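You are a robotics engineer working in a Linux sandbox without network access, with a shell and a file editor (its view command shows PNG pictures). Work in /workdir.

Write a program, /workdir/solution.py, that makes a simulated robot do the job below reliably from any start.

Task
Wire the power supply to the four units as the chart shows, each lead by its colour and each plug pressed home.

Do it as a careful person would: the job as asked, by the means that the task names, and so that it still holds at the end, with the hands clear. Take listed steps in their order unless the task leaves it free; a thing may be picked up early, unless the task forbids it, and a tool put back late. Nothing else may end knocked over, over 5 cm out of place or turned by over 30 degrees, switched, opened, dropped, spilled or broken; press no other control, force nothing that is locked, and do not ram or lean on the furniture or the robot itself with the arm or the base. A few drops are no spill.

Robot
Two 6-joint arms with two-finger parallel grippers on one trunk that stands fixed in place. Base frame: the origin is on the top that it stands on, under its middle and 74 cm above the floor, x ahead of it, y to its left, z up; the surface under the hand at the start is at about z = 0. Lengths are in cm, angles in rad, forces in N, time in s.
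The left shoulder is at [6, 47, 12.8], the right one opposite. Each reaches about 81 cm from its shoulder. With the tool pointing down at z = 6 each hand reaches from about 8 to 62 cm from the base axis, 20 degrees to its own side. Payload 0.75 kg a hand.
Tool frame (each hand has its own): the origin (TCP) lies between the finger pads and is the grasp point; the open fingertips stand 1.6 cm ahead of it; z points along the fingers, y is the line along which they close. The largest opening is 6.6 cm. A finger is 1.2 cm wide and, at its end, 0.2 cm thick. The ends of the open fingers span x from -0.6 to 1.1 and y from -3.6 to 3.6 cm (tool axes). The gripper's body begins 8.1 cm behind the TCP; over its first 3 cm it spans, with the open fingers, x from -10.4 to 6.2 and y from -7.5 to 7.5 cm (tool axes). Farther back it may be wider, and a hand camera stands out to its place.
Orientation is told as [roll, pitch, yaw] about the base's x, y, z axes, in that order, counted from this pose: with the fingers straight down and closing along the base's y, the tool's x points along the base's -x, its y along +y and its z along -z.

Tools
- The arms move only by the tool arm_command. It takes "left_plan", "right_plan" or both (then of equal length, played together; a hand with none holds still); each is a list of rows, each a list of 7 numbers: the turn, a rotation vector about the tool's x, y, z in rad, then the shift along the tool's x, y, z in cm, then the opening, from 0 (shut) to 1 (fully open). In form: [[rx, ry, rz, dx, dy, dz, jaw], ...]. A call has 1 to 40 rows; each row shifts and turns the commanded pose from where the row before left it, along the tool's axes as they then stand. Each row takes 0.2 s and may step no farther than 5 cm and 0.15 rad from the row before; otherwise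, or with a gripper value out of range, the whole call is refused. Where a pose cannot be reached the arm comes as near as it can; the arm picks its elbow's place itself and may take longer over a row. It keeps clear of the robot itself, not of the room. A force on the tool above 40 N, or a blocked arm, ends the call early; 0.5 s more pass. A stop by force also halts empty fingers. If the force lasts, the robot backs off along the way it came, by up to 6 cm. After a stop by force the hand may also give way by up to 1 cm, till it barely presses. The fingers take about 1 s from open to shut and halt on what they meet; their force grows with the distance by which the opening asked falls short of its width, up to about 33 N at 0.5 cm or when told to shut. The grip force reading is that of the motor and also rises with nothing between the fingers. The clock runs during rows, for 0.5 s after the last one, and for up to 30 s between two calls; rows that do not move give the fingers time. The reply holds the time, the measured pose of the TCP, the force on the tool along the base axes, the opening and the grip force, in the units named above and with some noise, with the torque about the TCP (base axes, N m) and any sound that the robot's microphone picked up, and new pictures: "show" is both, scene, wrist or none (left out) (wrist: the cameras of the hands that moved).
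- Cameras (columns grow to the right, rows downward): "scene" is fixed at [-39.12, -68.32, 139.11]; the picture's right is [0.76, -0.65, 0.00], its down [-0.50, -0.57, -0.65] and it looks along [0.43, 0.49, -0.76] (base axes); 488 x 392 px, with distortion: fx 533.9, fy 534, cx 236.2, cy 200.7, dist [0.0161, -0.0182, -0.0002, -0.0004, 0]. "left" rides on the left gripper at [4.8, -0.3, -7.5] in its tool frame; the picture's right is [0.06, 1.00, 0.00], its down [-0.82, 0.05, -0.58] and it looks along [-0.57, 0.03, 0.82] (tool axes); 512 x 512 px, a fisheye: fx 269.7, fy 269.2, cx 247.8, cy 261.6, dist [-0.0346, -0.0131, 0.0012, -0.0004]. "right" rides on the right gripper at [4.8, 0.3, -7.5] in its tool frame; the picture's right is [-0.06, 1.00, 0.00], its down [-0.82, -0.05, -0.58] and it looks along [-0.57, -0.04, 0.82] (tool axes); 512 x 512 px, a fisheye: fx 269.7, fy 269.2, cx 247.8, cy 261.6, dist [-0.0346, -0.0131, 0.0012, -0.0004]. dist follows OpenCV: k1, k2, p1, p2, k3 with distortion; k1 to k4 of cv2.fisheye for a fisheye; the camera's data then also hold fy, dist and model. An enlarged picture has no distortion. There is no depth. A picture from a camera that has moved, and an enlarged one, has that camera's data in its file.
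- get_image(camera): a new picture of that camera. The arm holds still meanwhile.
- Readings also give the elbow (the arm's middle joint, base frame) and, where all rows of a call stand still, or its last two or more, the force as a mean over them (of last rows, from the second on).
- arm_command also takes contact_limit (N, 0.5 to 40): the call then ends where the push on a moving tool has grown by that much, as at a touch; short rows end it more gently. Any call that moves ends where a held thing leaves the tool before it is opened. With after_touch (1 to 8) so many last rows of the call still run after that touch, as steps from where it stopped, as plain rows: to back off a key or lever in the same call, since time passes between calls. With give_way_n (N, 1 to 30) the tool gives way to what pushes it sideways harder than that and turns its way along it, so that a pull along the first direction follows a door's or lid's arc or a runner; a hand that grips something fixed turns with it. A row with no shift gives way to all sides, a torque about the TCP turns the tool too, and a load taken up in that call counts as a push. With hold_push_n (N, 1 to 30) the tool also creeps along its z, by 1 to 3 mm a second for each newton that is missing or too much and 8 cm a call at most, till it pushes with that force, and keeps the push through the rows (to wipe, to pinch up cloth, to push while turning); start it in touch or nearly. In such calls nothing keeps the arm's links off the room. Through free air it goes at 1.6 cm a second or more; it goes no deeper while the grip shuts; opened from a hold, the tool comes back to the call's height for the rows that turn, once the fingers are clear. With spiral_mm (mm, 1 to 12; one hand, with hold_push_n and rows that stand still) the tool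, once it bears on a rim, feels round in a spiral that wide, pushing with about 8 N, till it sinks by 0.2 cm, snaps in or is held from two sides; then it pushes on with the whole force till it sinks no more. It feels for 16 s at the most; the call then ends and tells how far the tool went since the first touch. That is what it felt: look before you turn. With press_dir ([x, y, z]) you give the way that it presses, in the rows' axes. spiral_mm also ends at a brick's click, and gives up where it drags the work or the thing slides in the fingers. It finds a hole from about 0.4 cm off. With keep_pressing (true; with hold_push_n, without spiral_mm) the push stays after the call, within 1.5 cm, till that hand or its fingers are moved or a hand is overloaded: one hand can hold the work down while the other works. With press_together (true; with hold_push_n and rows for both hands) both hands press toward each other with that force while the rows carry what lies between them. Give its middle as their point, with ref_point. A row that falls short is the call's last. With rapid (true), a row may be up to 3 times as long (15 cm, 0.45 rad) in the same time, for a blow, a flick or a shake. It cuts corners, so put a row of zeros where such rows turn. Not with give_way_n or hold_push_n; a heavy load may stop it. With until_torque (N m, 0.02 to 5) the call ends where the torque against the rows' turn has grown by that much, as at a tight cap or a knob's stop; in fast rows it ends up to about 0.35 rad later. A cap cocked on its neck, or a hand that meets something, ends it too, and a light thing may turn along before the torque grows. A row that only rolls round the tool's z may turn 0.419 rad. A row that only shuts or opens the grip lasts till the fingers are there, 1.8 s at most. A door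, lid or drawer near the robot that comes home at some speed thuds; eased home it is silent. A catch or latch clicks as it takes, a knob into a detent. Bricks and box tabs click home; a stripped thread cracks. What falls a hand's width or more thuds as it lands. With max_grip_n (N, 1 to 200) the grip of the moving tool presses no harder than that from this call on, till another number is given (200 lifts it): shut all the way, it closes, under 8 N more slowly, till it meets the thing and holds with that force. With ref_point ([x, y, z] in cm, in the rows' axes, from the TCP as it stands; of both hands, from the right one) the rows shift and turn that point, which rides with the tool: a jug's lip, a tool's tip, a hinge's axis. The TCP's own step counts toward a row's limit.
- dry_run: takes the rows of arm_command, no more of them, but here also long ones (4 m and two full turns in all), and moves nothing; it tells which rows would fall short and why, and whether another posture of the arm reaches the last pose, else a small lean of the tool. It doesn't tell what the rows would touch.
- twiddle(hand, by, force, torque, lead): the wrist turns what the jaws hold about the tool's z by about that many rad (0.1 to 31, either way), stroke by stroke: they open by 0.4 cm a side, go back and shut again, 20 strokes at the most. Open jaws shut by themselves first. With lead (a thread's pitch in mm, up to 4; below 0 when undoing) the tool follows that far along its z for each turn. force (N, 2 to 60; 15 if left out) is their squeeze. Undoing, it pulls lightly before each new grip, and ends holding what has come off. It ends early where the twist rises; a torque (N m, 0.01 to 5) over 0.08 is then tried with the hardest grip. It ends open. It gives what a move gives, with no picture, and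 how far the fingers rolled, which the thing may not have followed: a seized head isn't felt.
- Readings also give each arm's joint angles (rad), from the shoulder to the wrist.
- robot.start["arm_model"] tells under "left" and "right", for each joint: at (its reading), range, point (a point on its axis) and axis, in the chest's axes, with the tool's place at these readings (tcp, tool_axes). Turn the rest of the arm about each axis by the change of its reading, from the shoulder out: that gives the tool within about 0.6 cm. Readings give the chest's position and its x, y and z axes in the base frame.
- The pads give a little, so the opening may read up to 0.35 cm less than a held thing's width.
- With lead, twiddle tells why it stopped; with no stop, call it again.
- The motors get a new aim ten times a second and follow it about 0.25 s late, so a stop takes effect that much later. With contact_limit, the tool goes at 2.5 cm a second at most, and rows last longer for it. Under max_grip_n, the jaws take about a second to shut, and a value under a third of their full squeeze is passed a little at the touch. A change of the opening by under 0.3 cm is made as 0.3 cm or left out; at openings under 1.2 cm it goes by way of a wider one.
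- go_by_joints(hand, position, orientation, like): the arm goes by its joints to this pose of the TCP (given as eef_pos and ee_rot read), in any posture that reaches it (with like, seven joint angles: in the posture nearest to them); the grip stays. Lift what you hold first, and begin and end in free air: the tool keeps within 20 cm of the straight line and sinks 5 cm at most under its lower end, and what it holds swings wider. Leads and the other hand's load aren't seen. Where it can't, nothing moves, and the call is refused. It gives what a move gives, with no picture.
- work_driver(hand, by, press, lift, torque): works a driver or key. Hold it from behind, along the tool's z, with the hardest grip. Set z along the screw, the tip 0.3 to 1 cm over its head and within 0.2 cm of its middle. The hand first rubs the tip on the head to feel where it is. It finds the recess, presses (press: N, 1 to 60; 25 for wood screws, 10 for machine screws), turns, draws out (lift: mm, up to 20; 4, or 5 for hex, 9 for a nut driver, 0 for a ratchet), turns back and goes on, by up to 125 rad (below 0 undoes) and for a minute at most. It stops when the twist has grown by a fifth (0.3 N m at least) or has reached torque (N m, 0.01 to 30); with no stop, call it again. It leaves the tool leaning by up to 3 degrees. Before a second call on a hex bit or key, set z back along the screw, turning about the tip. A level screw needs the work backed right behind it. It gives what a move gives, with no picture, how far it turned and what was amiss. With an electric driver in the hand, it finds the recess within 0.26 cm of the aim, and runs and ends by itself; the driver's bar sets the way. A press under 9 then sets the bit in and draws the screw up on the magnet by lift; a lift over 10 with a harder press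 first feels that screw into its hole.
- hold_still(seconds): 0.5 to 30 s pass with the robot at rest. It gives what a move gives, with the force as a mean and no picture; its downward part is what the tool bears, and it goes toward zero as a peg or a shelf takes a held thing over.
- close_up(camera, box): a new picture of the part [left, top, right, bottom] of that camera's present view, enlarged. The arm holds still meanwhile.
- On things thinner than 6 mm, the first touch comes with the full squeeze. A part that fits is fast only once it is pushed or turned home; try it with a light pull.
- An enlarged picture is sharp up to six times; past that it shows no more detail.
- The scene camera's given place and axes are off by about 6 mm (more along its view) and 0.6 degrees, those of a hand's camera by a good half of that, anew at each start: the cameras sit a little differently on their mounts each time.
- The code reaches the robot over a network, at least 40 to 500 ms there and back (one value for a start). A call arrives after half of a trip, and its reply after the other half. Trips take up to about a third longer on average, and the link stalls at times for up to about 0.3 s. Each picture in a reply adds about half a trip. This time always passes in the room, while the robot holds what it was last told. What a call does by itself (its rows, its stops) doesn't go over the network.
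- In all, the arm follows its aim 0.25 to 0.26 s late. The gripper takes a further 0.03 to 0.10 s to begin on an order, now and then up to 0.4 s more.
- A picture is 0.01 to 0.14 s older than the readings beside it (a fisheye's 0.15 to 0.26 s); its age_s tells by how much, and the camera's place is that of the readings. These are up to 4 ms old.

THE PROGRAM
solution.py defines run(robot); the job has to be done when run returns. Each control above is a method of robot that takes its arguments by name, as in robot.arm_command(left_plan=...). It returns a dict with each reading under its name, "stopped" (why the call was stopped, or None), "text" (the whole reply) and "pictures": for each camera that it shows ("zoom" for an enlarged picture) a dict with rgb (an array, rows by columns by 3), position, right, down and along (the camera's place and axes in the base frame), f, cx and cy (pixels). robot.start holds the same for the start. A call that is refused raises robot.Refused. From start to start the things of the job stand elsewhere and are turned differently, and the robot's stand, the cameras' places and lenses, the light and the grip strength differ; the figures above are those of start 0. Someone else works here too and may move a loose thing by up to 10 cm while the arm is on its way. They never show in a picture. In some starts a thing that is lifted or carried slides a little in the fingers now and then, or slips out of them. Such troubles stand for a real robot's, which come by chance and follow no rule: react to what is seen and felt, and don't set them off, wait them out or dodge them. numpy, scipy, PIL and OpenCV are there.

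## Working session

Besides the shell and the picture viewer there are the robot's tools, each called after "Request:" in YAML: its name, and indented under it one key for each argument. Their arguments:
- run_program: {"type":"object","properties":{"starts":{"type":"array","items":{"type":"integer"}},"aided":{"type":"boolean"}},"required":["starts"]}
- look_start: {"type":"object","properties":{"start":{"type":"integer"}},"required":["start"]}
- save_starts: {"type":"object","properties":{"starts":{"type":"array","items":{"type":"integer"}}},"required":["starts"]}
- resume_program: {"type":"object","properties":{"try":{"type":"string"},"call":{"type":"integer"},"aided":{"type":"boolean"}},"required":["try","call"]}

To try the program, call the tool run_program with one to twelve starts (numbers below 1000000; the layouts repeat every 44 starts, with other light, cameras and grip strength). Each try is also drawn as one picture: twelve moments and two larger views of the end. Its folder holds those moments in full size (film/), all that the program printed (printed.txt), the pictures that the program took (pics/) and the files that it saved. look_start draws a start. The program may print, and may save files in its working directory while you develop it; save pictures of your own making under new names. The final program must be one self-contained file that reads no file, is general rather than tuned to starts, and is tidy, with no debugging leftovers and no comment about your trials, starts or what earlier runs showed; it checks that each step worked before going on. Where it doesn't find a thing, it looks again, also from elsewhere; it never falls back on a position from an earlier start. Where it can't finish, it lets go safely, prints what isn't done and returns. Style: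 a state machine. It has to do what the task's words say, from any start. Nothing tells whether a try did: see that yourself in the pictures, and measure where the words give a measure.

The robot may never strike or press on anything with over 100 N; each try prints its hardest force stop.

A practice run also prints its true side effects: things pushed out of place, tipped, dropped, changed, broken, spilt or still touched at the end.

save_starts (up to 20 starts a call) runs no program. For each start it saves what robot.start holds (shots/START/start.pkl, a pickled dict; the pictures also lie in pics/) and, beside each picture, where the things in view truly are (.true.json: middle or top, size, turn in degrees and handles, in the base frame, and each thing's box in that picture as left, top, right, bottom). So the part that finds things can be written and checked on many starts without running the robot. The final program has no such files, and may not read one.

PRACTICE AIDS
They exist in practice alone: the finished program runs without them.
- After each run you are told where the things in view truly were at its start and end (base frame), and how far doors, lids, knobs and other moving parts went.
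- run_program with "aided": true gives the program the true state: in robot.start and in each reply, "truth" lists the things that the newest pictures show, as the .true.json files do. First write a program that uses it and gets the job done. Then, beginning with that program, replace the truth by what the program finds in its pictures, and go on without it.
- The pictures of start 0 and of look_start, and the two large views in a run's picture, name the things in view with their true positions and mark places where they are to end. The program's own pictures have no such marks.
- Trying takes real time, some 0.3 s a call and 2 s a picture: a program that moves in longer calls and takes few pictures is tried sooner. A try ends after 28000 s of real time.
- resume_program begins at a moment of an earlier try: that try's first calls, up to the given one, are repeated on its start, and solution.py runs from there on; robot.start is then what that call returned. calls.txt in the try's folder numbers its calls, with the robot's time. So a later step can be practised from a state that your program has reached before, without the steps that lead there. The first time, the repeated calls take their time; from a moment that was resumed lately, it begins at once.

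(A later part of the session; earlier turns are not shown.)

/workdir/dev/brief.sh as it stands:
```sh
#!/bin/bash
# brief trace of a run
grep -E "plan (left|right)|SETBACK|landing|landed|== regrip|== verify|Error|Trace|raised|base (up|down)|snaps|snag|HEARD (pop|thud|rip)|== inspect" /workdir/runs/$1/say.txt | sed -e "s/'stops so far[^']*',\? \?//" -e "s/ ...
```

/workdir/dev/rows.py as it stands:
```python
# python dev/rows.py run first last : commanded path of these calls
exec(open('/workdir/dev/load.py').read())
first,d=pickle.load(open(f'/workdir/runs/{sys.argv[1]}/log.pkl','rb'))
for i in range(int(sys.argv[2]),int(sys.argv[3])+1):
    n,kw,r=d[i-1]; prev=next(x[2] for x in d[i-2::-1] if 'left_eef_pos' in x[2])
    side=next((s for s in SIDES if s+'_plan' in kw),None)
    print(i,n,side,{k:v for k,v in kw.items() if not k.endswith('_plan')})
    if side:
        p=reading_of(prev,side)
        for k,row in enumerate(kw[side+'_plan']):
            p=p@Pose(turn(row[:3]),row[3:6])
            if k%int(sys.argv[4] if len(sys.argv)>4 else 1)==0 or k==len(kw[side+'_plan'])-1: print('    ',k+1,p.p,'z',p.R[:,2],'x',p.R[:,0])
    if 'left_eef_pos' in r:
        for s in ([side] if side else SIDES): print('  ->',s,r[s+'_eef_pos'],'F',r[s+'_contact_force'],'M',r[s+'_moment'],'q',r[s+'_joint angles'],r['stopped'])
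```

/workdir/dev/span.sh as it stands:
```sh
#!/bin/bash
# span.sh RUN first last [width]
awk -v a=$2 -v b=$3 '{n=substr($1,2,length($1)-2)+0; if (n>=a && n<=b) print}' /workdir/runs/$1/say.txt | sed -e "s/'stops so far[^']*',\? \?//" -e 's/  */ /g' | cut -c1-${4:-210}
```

```bash
cd /workdir && dev/span.sh 025_start13 141 156 300; python dev/rows.py 025_start13 141 156; ls runs/025_start13 runs/025_start13/film
```

```text
[141] base down [([38.7, 7.5, 2.3], -96.0, 0)] TRUE [34.0, -8.2, 0.7] y115 t91 [33.8, -14.3, 0.7] y115 t90
[141] == find_plugs red t=242 wall=598
[143] look right marks 18 tool [ 29.95 -15.92 9.43] resid [-0.09 -0.02 0.02]
[145] look right marks 15 tool [ 34.39 -11.36 11.38] resid [-0.06 0.03 0.01]
[145] note red ['[ 33.69 -14.76 0.85] ax[-0.91 -0.42 0.01] s0.96', '[33.97 -8.75 1.09] ax[-0.92 -0.34 -0.2 ] s0.91'] 2 TRUE [34.0, -8.2, 0.7] y115 t91 [33.8, -14.3, 0.7] y115 t90
[145] note blue ['[43.2 35.75 0.45] ax[-0.97 -0.2 0.16] s0.92', '[44.34 31.67 0.41] ax[-0.97 -0.16 0.17] s0.92'] 0 TRUE [42.8, 36.2, 0.7] y106 t90 [43.9, 32.1, 0.7] y106 t90
[145] note yellow ['[32.6 32.56 0.58] ax[-0.78 0.63 0.01] s0.97', '[29.94 29.32 0.59] ax[-0.78 0.63 0.02] s0.96'] 2 TRUE [32.3, 33.0, 0.7] y51 t90 [29.7, 29.7, 0.7] y51 t90
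[145] note green ['[ 30.63 -21.7 0.83] ax[-0.94 0.35 0. ] s0.97', '[ 29.2 -25.6 0.86] ax[-0.94 0.35 0.01] s0.97'] 2 TRUE [30.8, -21.4, 0.7] y70 t90 [29.3, -25.3, 0.7] y70 t90
[145] == check_cord red t=248 wall=613
[146] !! SETBACK check_cord the right arm fell short []
[146] == recover red t=253 wall=619
[147] relax [] [ 39.04 -18.33 8.71] [-0.6 -0.7 3.1]
[148] grip 2.6 2.56 [ 39.04 -18.32 8.66]
[149] == choose_lead red t=258 wall=628
[149] == find_plugs red t=258 wall=628
[151] look right marks 26 tool [ 34.07 -18.98 10.04] resid [-0.06 -0.04 -0.05]
[153] look right marks 5 tool [ 35.4 -12.99 11.65] resid [-0.04 0.04 0.03]
[153] note red ['[ 33.71 -14.79 0.77] ax[-0.91 -0.42 0.01] s0.98', '[34. -8.71 0.95] ax[-0.93 -0.36 -0.09] s0.90'] 2 TRUE [34.0, -8.2, 0.7] y115 t91 [33.8, -14.3, 0.7] y115 t90
[153] note blue ['[43.2 35.75 0.45] ax[-0.97 -0.2 0.16] s0.92', '[44.34 31.67 0.41] ax[-0.97 -0.16 0.17] s0.92'] 1 TRUE [42.8, 36.2, 0.7] y106 t90 [43.9, 32.1, 0.7] y106 t90
[153] note yellow ['[32.6 32.56 0.58] ax[-0.78 0.63 0.01] s0.97', '[29.94 29.32 0.59] ax[-0.78 0.63 0.02] s0.96'] 0 TRUE [32.3, 33.0, 0.7] y51 t90 [29.7, 29.7, 0.7] y51 t90
[153] note green ['[ 30.64 -21.75 0.81] ax[-0.94 0.34 -0.04] s0.97', '[ 29.21 -25.62 0.86] ax[-0.94 0.32 -0.09] s0.96'] 2 TRUE [30.8, -21.4, 0.7] y70 t90 [29.3, -25.3, 0.7] y70 t90
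[153] == check_cord red t=263 wall=641
[154] !! SETBACK check_cord the right arm fell short []
[154] == recover red t=268 wall=647
[154] == choose_lead red t=268 wall=647
[154] == find_plugs red t=268 wall=647
[156] look right marks 0 tool [ 35.47 -11.82 11.37] resid [ 0. -0. 0.]
141 get_image None {'camera': 'scene'}
142 arm_command right {}
     1 [ 31.54 -18.89   4.75] z [-0.08  0.42 -0.9 ] x [-0.98 -0.19  0.  ]
     2 [ 31.02 -18.87   4.21] z [-0.09  0.39 -0.92] x [-0.97 -0.25 -0.01]
     3 [ 30.85 -18.26   5.21] z [-0.07  0.37 -0.93] x [-0.94 -0.35 -0.07]
     4 [ 30.69 -17.65   6.2 ] z [-0.04  0.34 -0.94] x [-0.89 -0.44 -0.12]
     5 [ 30.52 -17.05   7.19] z [-0.01  0.33 -0.95] x [-0.83 -0.53 -0.17]
     6 [ 30.35 -16.45   8.18] z [ 0.02  0.31 -0.95] x [-0.76 -0.61 -0.22]
     7 [ 30.19 -15.85   9.17] z [ 0.06  0.3  -0.95] x [-0.68 -0.69 -0.26]
     8 [ 30.03 -15.26  10.15] z [ 0.09  0.29 -0.95] x [-0.59 -0.76 -0.29]
     9 [ 29.95 -14.96  10.64] z [ 0.11  0.28 -0.95] x [-0.54 -0.79 -0.3 ]
  -> right [29.96, -15.26, 9.79] F [0.8, -0.2, -7.0] M [0.26, -0.1, -0.06] q [0.878, 0.054, 0.0, 1.984, 0.126, 0.834, -0.166] None
143 get_image None {'camera': 'right'}
144 arm_command right {}
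     1 [ 29.54 -15.81   7.96] z [ 0.06  0.24 -0.97] x [-0.56 -0.79 -0.23]
     2 [ 29.46 -15.96   6.48] z [ 0.01  0.2  -0.98] x [-0.52 -0.84 -0.18]
     3 [ 30.11 -15.24   7.04] z [-0.01  0.18 -0.98] x [-0.4  -0.9  -0.16]
     4 [ 30.75 -14.53   7.59] z [-0.03  0.15 -0.99] x [-0.27 -0.95 -0.14]
     5 [ 31.4  -13.81   8.14] z [-0.05  0.12 -0.99] x [-0.14 -0.98 -0.11]
     6 [ 32.04 -13.1    8.69] z [-0.07  0.09 -0.99] x [-0.01 -1.   -0.09]
     7 [ 32.68 -12.4    9.24] z [-0.08  0.06 -1.  ] x [ 0.13 -0.99 -0.07]
     8 [ 33.33 -11.69   9.79] z [-0.08  0.03 -1.  ] x [ 0.26 -0.97 -0.05]
     9 [ 33.97 -11.    10.33] z [-0.08 -0.01 -1.  ] x [ 0.39 -0.92 -0.02]
     10 [ 34.29 -10.65  10.6 ] z [-0.08 -0.03 -1.  ] x [ 0.45 -0.89 -0.01]
  -> right [34.23, -10.64, 11.61] F [-7.0, -10.0, -0.9] M [0.22, -0.09, -0.03] q [0.892, 0.422, 0.0, 1.356, 0.045, 1.414, -1.152] None
145 get_image None {'camera': 'right'}
146 arm_command right {}
     1 [ 33.85 -11.14   9.9 ] z [-0.1  -0.03 -0.99] x [ 0.44 -0.9  -0.01]
     2 [ 34.19 -12.22   8.86] z [-0.13 -0.01 -0.99] x [ 0.38 -0.92 -0.04]
     3 [ 35.4  -13.37   9.71] z [-0.13  0.07 -0.99] x [ 0.28 -0.95 -0.1 ]
     4 [ 36.62 -14.52  10.56] z [-0.11  0.15 -0.98] x [ 0.18 -0.97 -0.17]
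     5 [ 37.84 -15.69  11.4 ] z [-0.09  0.23 -0.97] x [ 0.07 -0.97 -0.23]
     6 [ 39.06 -16.86  12.25] z [-0.06  0.3  -0.95] x [-0.03 -0.95 -0.3 ]
     7 [ 39.67 -17.45  12.67] z [-0.05  0.33 -0.94] x [-0.08 -0.94 -0.33]
  -> right [39.76, -17.13, 11.91] F [12.4, 8.6, 1.1] M [-0.2, 0.12, 0.11] q [0.592, 0.267, 0.0, 1.62, 0.333, 1.147, -1.038] None
147 arm_command right {}
     1 [ 39.72 -17.17  11.69] z [-0.07  0.31 -0.95] x [-0.08 -0.95 -0.31]
     2 [ 39.64 -17.25  11.24] z [-0.07  0.31 -0.95] x [-0.08 -0.95 -0.3 ]
     3 [ 39.57 -17.33  10.8 ] z [-0.08  0.3  -0.95] x [-0.08 -0.95 -0.29]
     4 [ 39.49 -17.41  10.35] z [-0.09  0.29 -0.95] x [-0.08 -0.95 -0.29]
     5 [ 39.41 -17.49   9.91] z [-0.1   0.29 -0.95] x [-0.08 -0.96 -0.28]
     6 [ 39.34 -17.57   9.46] z [-0.1   0.28 -0.95] x [-0.08 -0.96 -0.27]
     7 [ 39.26 -17.65   9.02] z [-0.11  0.27 -0.96] x [-0.08 -0.96 -0.27]
     8 [ 39.18 -17.73   8.58] z [-0.12  0.27 -0.96] x [-0.08 -0.96 -0.26]
     9 [ 39.11 -17.82   8.13] z [-0.13  0.26 -0.96] x [-0.09 -0.96 -0.25]
     10 [ 39.07 -17.86   7.91] z [-0.13  0.26 -0.96] x [-0.09 -0.96 -0.25]
  -> right [39.22, -17.63, 9.09] F [-0.6, -0.7, 3.1] M [0.09, -0.02, -0.07] q [0.592, 0.314, 0.0, 1.644, 0.33, 1.138, -1.042] None
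148 arm_command right {}
     1 [ 39.22 -17.63   9.09] z [-0.11  0.28 -0.95] x [-0.09 -0.96 -0.27]
  -> right [39.22, -17.63, 9.04] F [1.4, 1.2, 3.1] M [-0.1, 0.09, 0.05] q [0.592, 0.316, 0.0, 1.644, 0.33, 1.138, -1.044] None
149 arm_command right {}
     1 [ 39.34 -17.77   9.76] z [-0.11  0.28 -0.95] x [-0.09 -0.96 -0.27]
     2 [ 39.58 -18.04  11.21] z [-0.11  0.28 -0.95] x [-0.09 -0.96 -0.27]
     3 [ 39.81 -18.32  12.66] z [-0.11  0.28 -0.95] x [-0.09 -0.96 -0.27]
     4 [ 39.93 -18.45  13.39] z [-0.11  0.28 -0.95] x [-0.09 -0.96 -0.27]
  -> right [39.8, -18.51, 12.0] F [0.5, 1.2, -5.2] M [0.2, -0.16, -0.11] q [0.565, 0.302, 0.0, 1.562, 0.318, 1.269, -1.03] None
150 arm_command right {}
     1 [ 39.5  -18.74  10.38] z [-0.17  0.24 -0.95] x [-0.09 -0.97 -0.23]
     2 [ 38.41 -19.02   8.09] z [-0.2   0.23 -0.95] x [-0.1  -0.97 -0.21]
     3 [ 35.37 -18.58   9.35] z [-0.11  0.29 -0.95] x [-0.09 -0.96 -0.28]
     4 [ 33.85 -18.36   9.98] z [-0.07  0.32 -0.94] x [-0.08 -0.95 -0.32]
  -> right [34.25, -18.31, 10.44] F [9.1, 7.1, -0.5] M [-0.21, 0.09, 0.15] q [0.648, 0.126, 0.0, 1.873, 0.349, 1.021, -1.016] None
151 get_image None {'camera': 'right'}
152 arm_command right {}
     1 [ 33.99 -18.7    8.56] z [-0.1   0.29 -0.95] x [-0.09 -0.96 -0.28]
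     2 [ 33.93 -18.46   7.48] z [-0.14  0.24 -0.96] x [-0.01 -0.97 -0.24]
     3 [ 34.14 -17.59   8.  ] z [-0.15  0.21 -0.97] x [ 0.12 -0.97 -0.22]
     4 [ 34.35 -16.74   8.52] z [-0.15  0.17 -0.97] x [ 0.25 -0.95 -0.2 ]
     5 [ 34.56 -15.88   9.04] z [-0.15  0.13 -0.98] x [ 0.38 -0.91 -0.18]
     6 [ 34.77 -15.04   9.55] z [-0.14  0.09 -0.99] x [ 0.5  -0.85 -0.15]
     7 [ 34.98 -14.19  10.07] z [-0.13  0.06 -0.99] x [ 0.61 -0.78 -0.13]
     8 [ 35.2  -13.35  10.58] z [-0.11  0.02 -0.99] x [ 0.71 -0.7  -0.1 ]
     9 [ 35.43 -12.51  11.09] z [-0.09 -0.01 -1.  ] x [ 0.8  -0.6  -0.07]
     10 [ 35.54 -12.09  11.35] z [-0.08 -0.02 -1.  ] x [ 0.84 -0.54 -0.05]
  -> right [35.27, -12.27, 11.88] F [-8.3, -9.6, -2.4] M [0.28, -0.09, -0.06] q [0.852, 0.4, 0.0, 1.384, 0.044, 1.412, -1.716] None
153 get_image None {'camera': 'right'}
154 arm_command right {}
     1 [ 34.91 -12.69  10.1 ] z [-0.1  -0.04 -0.99] x [ 0.83 -0.55 -0.07]
     2 [ 34.8  -12.51   9.26] z [-0.08 -0.06 -0.99] x [ 0.86 -0.5  -0.04]
     3 [ 35.09 -11.66  10.22] z [-0.   -0.07 -1.  ] x [ 0.91 -0.41  0.02]
     4 [ 35.38 -10.81  11.18] z [ 0.08 -0.06 -1.  ] x [ 0.95 -0.31  0.09]
     5 [35.68 -9.96 12.14] z [ 0.16 -0.05 -0.99] x [ 0.96 -0.21  0.16]
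     6 [35.99 -9.11 13.1 ] z [ 0.23 -0.03 -0.97] x [ 0.97 -0.1   0.24]
     7 [36.14 -8.69 13.59] z [ 0.27 -0.01 -0.96] x [ 0.96 -0.05  0.27]
  -> right [36.28, -8.58, 12.64] F [9.5, 13.2, 0.0] M [-0.11, 0.19, -0.11] q [1.002, 0.394, 0.0, 1.389, -0.257, 1.248, -2.021] None
155 arm_command right {}
     1 [36.11 -8.82 11.1 ] z [ 0.24 -0.05 -0.97] x [ 0.97 -0.04  0.24]
     2 [35.79 -9.33  8.36] z [ 0.19 -0.09 -0.98] x [ 0.98 -0.04  0.19]
     3 [ 35.65 -10.02   9.35] z [ 0.08 -0.07 -0.99] x [ 0.99 -0.05  0.09]
     4 [ 35.5  -10.73  10.33] z [-0.02 -0.04 -1.  ] x [ 1.   -0.06 -0.02]
     5 [ 35.43 -11.09  10.82] z [-0.08 -0.03 -1.  ] x [ 1.   -0.06 -0.07]
  -> right [35.32, -11.1, 11.6] F [-8.2, -9.3, -2.9] M [0.14, -0.26, -0.02] q [0.871, 0.431, 0.0, 1.344, 0.033, 1.415, -2.224] None
156 get_image None {'camera': 'right'}
runs/025_start13:
calls.txt
film
film.png
log.pkl
pics
printed.txt
say.txt
snaps.pkl
solution.py

runs/025_start13/film:
00_0s.png
01_45s.png
02_83s.png
03_140s.png
04_190s.png
05_255s.png
06_356s.png
07_481s.png
08_601s.png
09_735s.png
10_822s.png
11_922s.png
```

```bash
cd /workdir && dev/brief.sh 025_start7 170; cat runs/025_start7/printed.txt | tail -20; dev/brief.sh 025_start6 170;  dev/brief.sh 025_start10 170
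```

```text
[40] plan left 90 cost 17.5 yellow [13.9 29.92 0.7 ] [37.41 40.88 0.64] LIFT right [ 9.9 -8.54 4.77]
[70] raised [0.44 0.09 1.72] [-6.3, -19.2, -17.9] 5.6
[71] base up [([29.7, 20.1, 3.2], -88.0, 4)] TRUE [12.4, 33.7, 0.7] y115 t90 [14.7, 30.5, 4.0] y115 t90
[71] !! SETBACK relay the left arm has no free way []
[85] base down [([29.5, 20.1, 2.3], -88.0, 0)] TRUE [11.8, 34.0, 0.7] y117 t90 [14.5, 30.2, 0.8] y111 t84
[99] plan left -70 cost 7.0 yellow [13.76 30.21 0.95] [ 4.12 19.37 0.64] 
[123] plan left 58 cost 7.7 yellow [ 4.53 31.1 0.63] HEATER 
[140] landing [14.06 -2.8 0.64] cs -111 bearing -130
[141] landed TRUE [25.7, 9.8, 10.2] y-48 t2 [13.6, -3.9, 0.9] y135 t77
[199] plan left 52 cost 7.5 yellow [13.43 -3.76 0.63] C 
[210] !! SETBACK pick the yellow plug is not where it was []
[218] plan right -105 cost 5.3 red [35.66 -0.92 0.71] [19.94 -1.12 0.64] 
[249] plan left 64 cost 5.3 yellow [16.05 18.33 0.7 ] C 
[298] plan left 90 cost 4.9 red [21.45 -1.24 0.55] [13.2 -2.48 0.64] 
[319] plan left 52 cost 6.6 blue [31.35 49.95 0.06] PUMP 
[333] landing [35.25 42.93 0.64] cs 20 bearing 50
[334] landed TRUE [35.7, 43.8, 1.8] y8 t42 [25.1, 29.9, 10.1] y104 t3
[357] plan left 58 cost 2.6 blue [35.26 43.46 0.76] B 
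[395] plan right 70 cost 6.2 green [ 26.02 -10. 1.07] [ 9.73 -13.29 0.64] 
[422] plan left 52 cost 10.4 green [ 10.58 -13.43 1.48] BRUSH 
[435] HEARD thud
[437] landing [27.56 40.03 0.64] cs 36 bearing 80
[438] landed TRUE [25.1, 23.4, 9.9] y161 t4 [32.6, 39.1, 1.9] y-71 t39
[461] plan left 52 cost 5.1 green [31.37 39.42 0.91] D 
[527] plan left 36 cost 21.8 red [29.89 17.15 2.82] A 
[538] !! SETBACK pick the red plug is not where it was []
[546] plan left 36 cost 25.2 red [29.27 19.13 2.94] A 
[556] !! SETBACK pick the red plug lies too close to something []
[628] !! SETBACK find_plugs no loose red plug is to be seen []
[628] wall 2916
RELAY: the left arm has no free way
PICK: the yellow plug is not where it was
PICK: the red plug is not where it was
PICK: the red plug lies too close to something
FIND_PLUGS: no loose red plug is to be seen
[34] plan right -105 cost 5.8 red [37.58 -3.1 0.65] [ 23.75 -12.52 0.64] 
[57] plan left 52 cost 5.0 yellow [26.12 39.42 0.67] HEATER 
[71] landing [13.61 15.76 0.64] cs -160 bearing 160
[72] landed TRUE [8.8, 14.8, 1.1] y86 t65 [29.5, 10.2, 9.7] y-68 t5
[113] plan left 58 cost 4.1 yellow [ 9.15 15.11 0.84] C 
[149] plan left 58 cost 5.3 blue [29.63 38.79 0.62] PUMP 
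[163] landing [39.41 42.7 0.64] cs 20 bearing 50
[164] landed TRUE [28.4, 29.6, 10.1] y-75 t2 [38.6, 42.8, 1.8] y-161 t43
[186] plan left 58 cost 11.3 red [ 23.95 -12.36 0.5 ] LAMP 
[200] landing [12.48 13.58 0.64] cs -110 bearing -170
[201] landed TRUE [9.9, 9.4, 0.8] y94 t85 [28.9, 16.5, 9.7] y2 t2
[219] == inspect red t=356 wall=1070
[221] == regrip red t=356 wall=1073
[253] plan left 58 cost 3.1 blue [38.46 44.48 1.15] B 
[288] plan left 64 cost 5.2 red [9.78 9.45 0.67] A 
[302] !! SETBACK insert the red plug has turned too far in the fingers []
[314] plan left 58 cost 3.3 red [13.63 25.7 0.72] A 
[356] == inspect red t=538 wall=1799
[364] == regrip red t=548 wall=1824
[367] !! SETBACK regrip the plug in socket A is not to be seen []
[367] == inspect red t=553 wall=1834
[375] == regrip red t=564 wall=1857
[378] !! SETBACK regrip the plug in socket A is not to be seen []
[378] == inspect red t=569 wall=1868
[393] plan left 64 cost 5.2 red [36.78 29.76 5.57] A 
[427] plan right -70 cost 6.5 green [20.04 -1.85 0.49] [15.11 10.61 0.64] 
[449] plan left 58 cost 10.6 green [15.06 10.74 0.72] BRUSH 
[464] landing [28.86 40.11 0.64] cs 30 bearing 90
[465] landed TRUE [28.9, 23.3, 9.6] y122 t2 [37.6, 33.0, 5.9] y161 t55
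[497] plan left 44 cost 8.3 green [37.68 33.02 5.72] D 
[499] !! SETBACK pick the green plug lies too close to something []
[503] plan left 44 cost 7.9 green [37.67 33.05 5.82] D 
[505] !! SETBACK pick the green plug is not where it was []
[509] plan left 44 cost 7.8 green [37.68 33.01 5.82] D 
[511] !! SETBACK pick the green plug lies too close to something []
[521] plan left -90 cost 11.6 green [37.66 33.04 5.8 ] [13.29 14.13 0.64] overhang 5.3 
[531] HEARD pop
[538] == inspect green t=846 wall=3048
[541] == inspect yellow t=849 wall=3082
[544] == inspect green t=852 wall=3090
[546] == inspect blue t=852 wall=3093
[548] == inspect red t=852 wall=3096
[550] == inspect red t=852 wall=3099
[559] == inspect blue t=868 wall=3126
[569] plan left -105 cost 31.2 blue [13.41 13.04 0.46] [29.98 39.3 0.64] 
[578] !! SETBACK pick the blue plug is not where it was []
[586] plan left 105 cost 30.7 blue [14.12 14.21 0.77] [29.98 39.31 0.64] 
[603] wall 3518
[38] plan right 90 cost 3.6 red [16.38 -2.04 0.65] [ 8.03 -12.92 0.64] LIFT left [-9.9 -7.9 5. ]
[70] raised [0.61 0.1 1.63] [-3.1, 2.9, -23.4] 5.59
[71] base up [([34.2, 13.8, 3.2], -91.0, 4)] TRUE [14.7, 1.7, 0.7] y110 t90 [16.0, -2.9, 2.9] y110 t91
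[83] base down [([34.0, 13.9, 2.3], -91.0, 0)] TRUE [11.9, 2.5, 0.7] y64 t90 [8.1, -13.1, 0.7] y137 t90
[87] plan left 52 cost 4.5 red [ 8.24 -13.27 0.69] LAMP 
[103] landing [13.63 16.56 0.64] cs -160 bearing 160
[104] landed TRUE [9.6, 15.7, 0.7] y98 t90 [29.5, 10.8, 10.1] y-62 t6
[127] plan left 58 cost 2.8 red [ 9.15 15.26 0.62] A 
[164] plan left 52 cost 8.5 yellow [31.82 32.32 0.67] HEATER 
[178] landing [13.59 10.14 0.64] cs -159 bearing 160
[179] landed TRUE [9.1, 8.8, 1.1] y85 t65 [29.7, 4.2, 9.9] y-69 t3
[202] plan left 64 cost 7.9 yellow [9.26 9.39 0.68] C 
[213] !! SETBACK carry the yellow plug cannot be seated as it is held []
[225] plan left 58 cost 7.0 yellow [ 9.85 14.26 0.69] C 
[262] plan left 52 cost 7.9 blue [17.87 34.62 0.81] PUMP 
[276] landing [40.83 37.14 0.64] cs 10 bearing 50
[277] landed TRUE [41.6, 35.3, 1.6] y-16 t51 [30.1, 24.0, 10.1] y100 t1
[299] plan left 44 cost 5.7 blue [41.48 35.43 1.03] B 
[363] plan right 58 cost 10.9 green [ 22.52 -13.63 0.83] D 
[380] landing [25.97 -6.77 0.64] cs 121 bearing -140
[381] landed TRUE [28.1, -1.0, 2.2] y-165 t22 [39.0, 3.8, 9.9] y-132 t2
[402] plan right 64 cost 6.4 green [28.16 -0.77 1.98] BRUSH 
[432] == verify green t=580 wall=2108
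[437] == verify green t=589 wall=2124
[438] wall 2131
```

View /workdir/runs/025_start7/film.png

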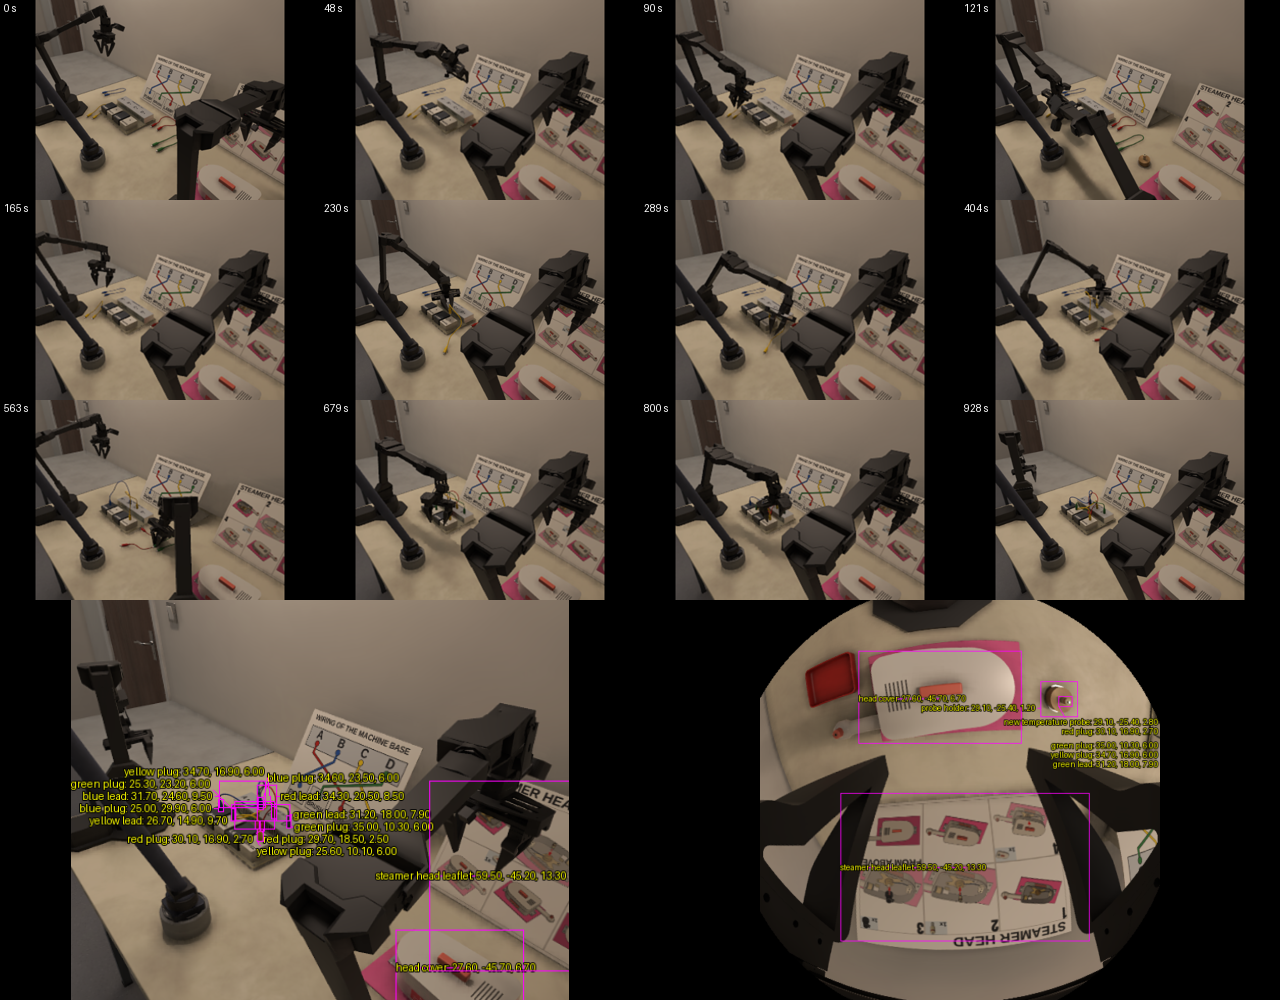

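```bash
cd /workdir && dev/span.sh 025_start7 193 218 200; dev/span.sh 025_start7 30 41 200 | grep -E "traced|note yellow|plan"; dev/span.sh 025_start7 85 123 200 | grep -E "==|traced|note yellow|plan"
```

```text
[193] relax [] [25.41 11.16 6.47] [ 0.3 0.6 -0.8]
[194] grip 2.6 2.56 [25.4 11.21 6.42]
[195] == choose_lead yellow t=276 wall=778
[195] == find_plugs yellow t=276 wall=778
[197] look left marks 0 tool [19.59 0.54 12.18] resid [-0. 0. -0.]
[199] look left marks 0 tool [14.35 3.56 11.79] resid [ 0. 0. -0.]
[199] note red ['[35.41 3.42 0.56] ax[-0.99 -0.05 0.14] s0.88', '[34.29 -0.34 1.35] ax[ 0.66 -0.42 -0.62] s0.74'] 2 TRUE [35.5, 3.0, 0.7] y97 t90 [36.0, -1.1, 0.7] y97 t90
[199] note blue ['[30.56 48.77 1.75] ax[ 0.01 0.67 -0.74] s0.95', '[32.13 53.86 0.79] ax[-0.98 -0.09 0.2 ] s0.86'] 0 TRUE [32.8, 53.7, 0.7] y83 t90 [32.3, 49.6, 0.7] y83 t90
[199] note yellow ['[13.43 -3.76 0.63] ax[-0.82 -0.57 0.02] s0.98'] 1 TRUE [25.6, 10.0, 6.0] y-45 t1 [13.8, -3.8, 0.7] y125 t90
[199] note green ['[26.24 -9.02 0.54] ax[-0.95 0.25 0.21] s0.96', '[ 25.88 -13.31 0.38] ax[-0.95 -0.18 -0.25] s0.95'] 2 TRUE [26.6, -9.1, 0.7] y85 t90 [26.2, -13.2, 0.7] y85 t90
[199] == make_plan yellow t=282 wall=790
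[199] plan left 52 cost 7.5 yellow [13.43 -3.76 0.63] C 
[199] == pick yellow t=282 wall=791
[201] loose [13.49 -3.88 0.64] ax[-0.83 -0.54 -0.15] s0.97 inhand [ 0.29 -0.08 9.01] F 4.6 TRUE [25.6, 10.0, 6.0] y-45 t1 [13.8, -3.8, 0.7] y125 t90
[203] loose [13.39 -3.89 0.64] ax[-0.83 -0.55 -0.12] s0.97 inhand [ 0.56 -0.2 4.01] F 1.0 TRUE [25.6, 10.0, 6.0] y-45 t1 [13.8, -3.8, 0.7] y125 t90
[208] loose [10.82 -4.29 0.64] ax[-0.63 -0.77 -0.03] s0.97 inhand [1.99 1.18 3.03] F 3.5 TRUE [25.6, 10.0, 6.0] y-45 t1 [11.2, -4.3, 0.7] y141 t90
[210] !! SETBACK pick the yellow plug is not where it was []
[210] == recover yellow t=296 wall=835
[211] relax [] [12.89 -3.21 1.77] [-4.5 7.9 1.7]
[212] grip 2.6 2.44 [12.67 -3.05 1.85]
[214] feel [0. 0. 8.] [15.06 -1.86 12.09] [ 0.3 -1.4 -7.5]
[214] == choose_lead yellow t=304 wall=873
[214] == find_plugs red t=304 wall=873
[216] look left marks 15 tool [34.73 4.34 12.74] resid [0.18 0.06 0.17]
[218] look left marks 8 tool [28.77 1.64 11.93] resid [0.16 0.09 0.14]
[218] note red ['[35.1 3.22 0.75] ax[-0.98 -0.14 0.13] s0.96', '[35.66 -0.92 0.71] ax[-0.99 -0.13 0.04] s0.96'] 2 TRUE [35.5, 3.0, 0.7] y97 t90 [36.0, -1.1, 0.7] y97 t90
[218] note blue ['[30.56 48.77 1.75] ax[ 0.01 0.67 -0.74] s0.95', '[32.13 53.86 0.79] ax[-0.98 -0.09 0.2 ] s0.86'] 0 TRUE [32.8, 53.7, 0.7] y83 t90 [32.3, 49.6, 0.7] y83 t90
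[218] note green ['[26.32 -8.98 0.57] ax[-1. 0.09 0.02] s0.97', '[ 25.99 -13.2 0.54] ax[-1. 0.09 0.02] s0.97'] 2 TRUE [26.6, -9.1, 0.7] y85 t90 [26.2, -13.2, 0.7] y85 t90
[218] == make_plan red t=310 wall=888
[218] plan right -105 cost 5.3 red [35.66 -0.92 0.71] [19.94 -1.12 0.64] 
[218] == pick red t=310 wall=890
[30] note yellow ['[12.2 33.78 0.58] ax[-0.87 -0.49 -0.05] s0.95', '[13.96 29.93 0.53] ax[-0.89 -0.45 -0.03] s0.94'] 2 TRUE [13.0, 33.7, 0.7] y114 t90 [14.7, 29.9, 0.7] y114 t90
[34] note yellow ['[13.87 29.95 0.9 ] ax[-0.91 -0.42 -0.02] s0.98', '[12.16 33.71 0.93] ax[-0.91 -0.41 -0.02] s0.98'] 2 TRUE [13.0, 33.7, 0.7] y114 t90 [14.7, 29.9, 0.7] y114 t90
[40] note yellow ['[13.9 29.92 0.7 ] ax[-0.91 -0.42 0.04] s0.98', '[12.17 33.71 0.68] ax[-0.91 -0.42 0.05] s0.97'] 2 TRUE [13.0, 33.7, 0.7] y114 t90 [14.7, 29.9, 0.7] y114 t90
[40] traced 3322001333333333333333333333 under 4 foot -0.8
[40] plan left 90 cost 17.5 yellow [13.9 29.92 0.7 ] [37.41 40.88 0.64] LIFT right [ 9.9 -8.54 4.77]
[85] == find_plugs yellow t=146 wall=365
[89] note yellow ['[13.75 30.18 0.89] ax[-0.88 -0.46 -0.12] s0.97', '[11.03 33.94 0.76] ax[-0.89 -0.46 0. ] s0.97'] 2 TRUE [11.8, 34.0, 0.7] y117 t90 [14.5, 30.2, 0.8] y111 t84
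[89] == check_cord yellow t=152 wall=379
[95] note yellow ['[13.82 30.26 0.76] ax[-0.88 -0.47 -0.09] s0.98', '[11.09 34.04 0.66] ax[-0.89 -0.46 0.01] s0.98'] 2 TRUE [11.8, 34.0, 0.7] y117 t90 [14.5, 30.2, 0.8] y111 t84
[95] traced 3333333333332223333333333333 under 0 foot -1.5
[95] == choose_lead yellow t=165 wall=408
[95] == find_plugs yellow t=165 wall=408
[99] note yellow ['[13.76 30.21 0.95] ax[-0.88 -0.46 -0.1 ] s0.98', '[11.09 33.96 0.9 ] ax[-0.9 -0.44 -0.05] s0.97'] 2 TRUE [11.8, 34.0, 0.7] y117 t90 [14.5, 30.2, 0.8] y111 t84
[99] == make_plan yellow t=175 wall=425
[99] plan left -70 cost 7.0 yellow [13.76 30.21 0.95] [ 4.12 19.37 0.64] 
[99] == pick yellow t=175 wall=426
[113] == relay yellow t=190 wall=461
[119] == choose_lead yellow t=198 wall=493
[119] == find_plugs yellow t=198 wall=493
[123] note yellow ['[ 4.53 31.1 0.63] ax[-0.89 0.45 0.05] s0.98', '[ 4.39 19.76 0.98] ax[-0.95 -0.26 0.19] s0.94'] 2 TRUE [5.2, 31.1, 0.7] y63 t90 [4.9, 19.6, 0.7] y106 t93
[123] == make_plan yellow t=202 wall=503
[123] plan left 58 cost 7.7 yellow [ 4.53 31.1 0.63] HEATER 
[123] == pick yellow t=202 wall=504
```

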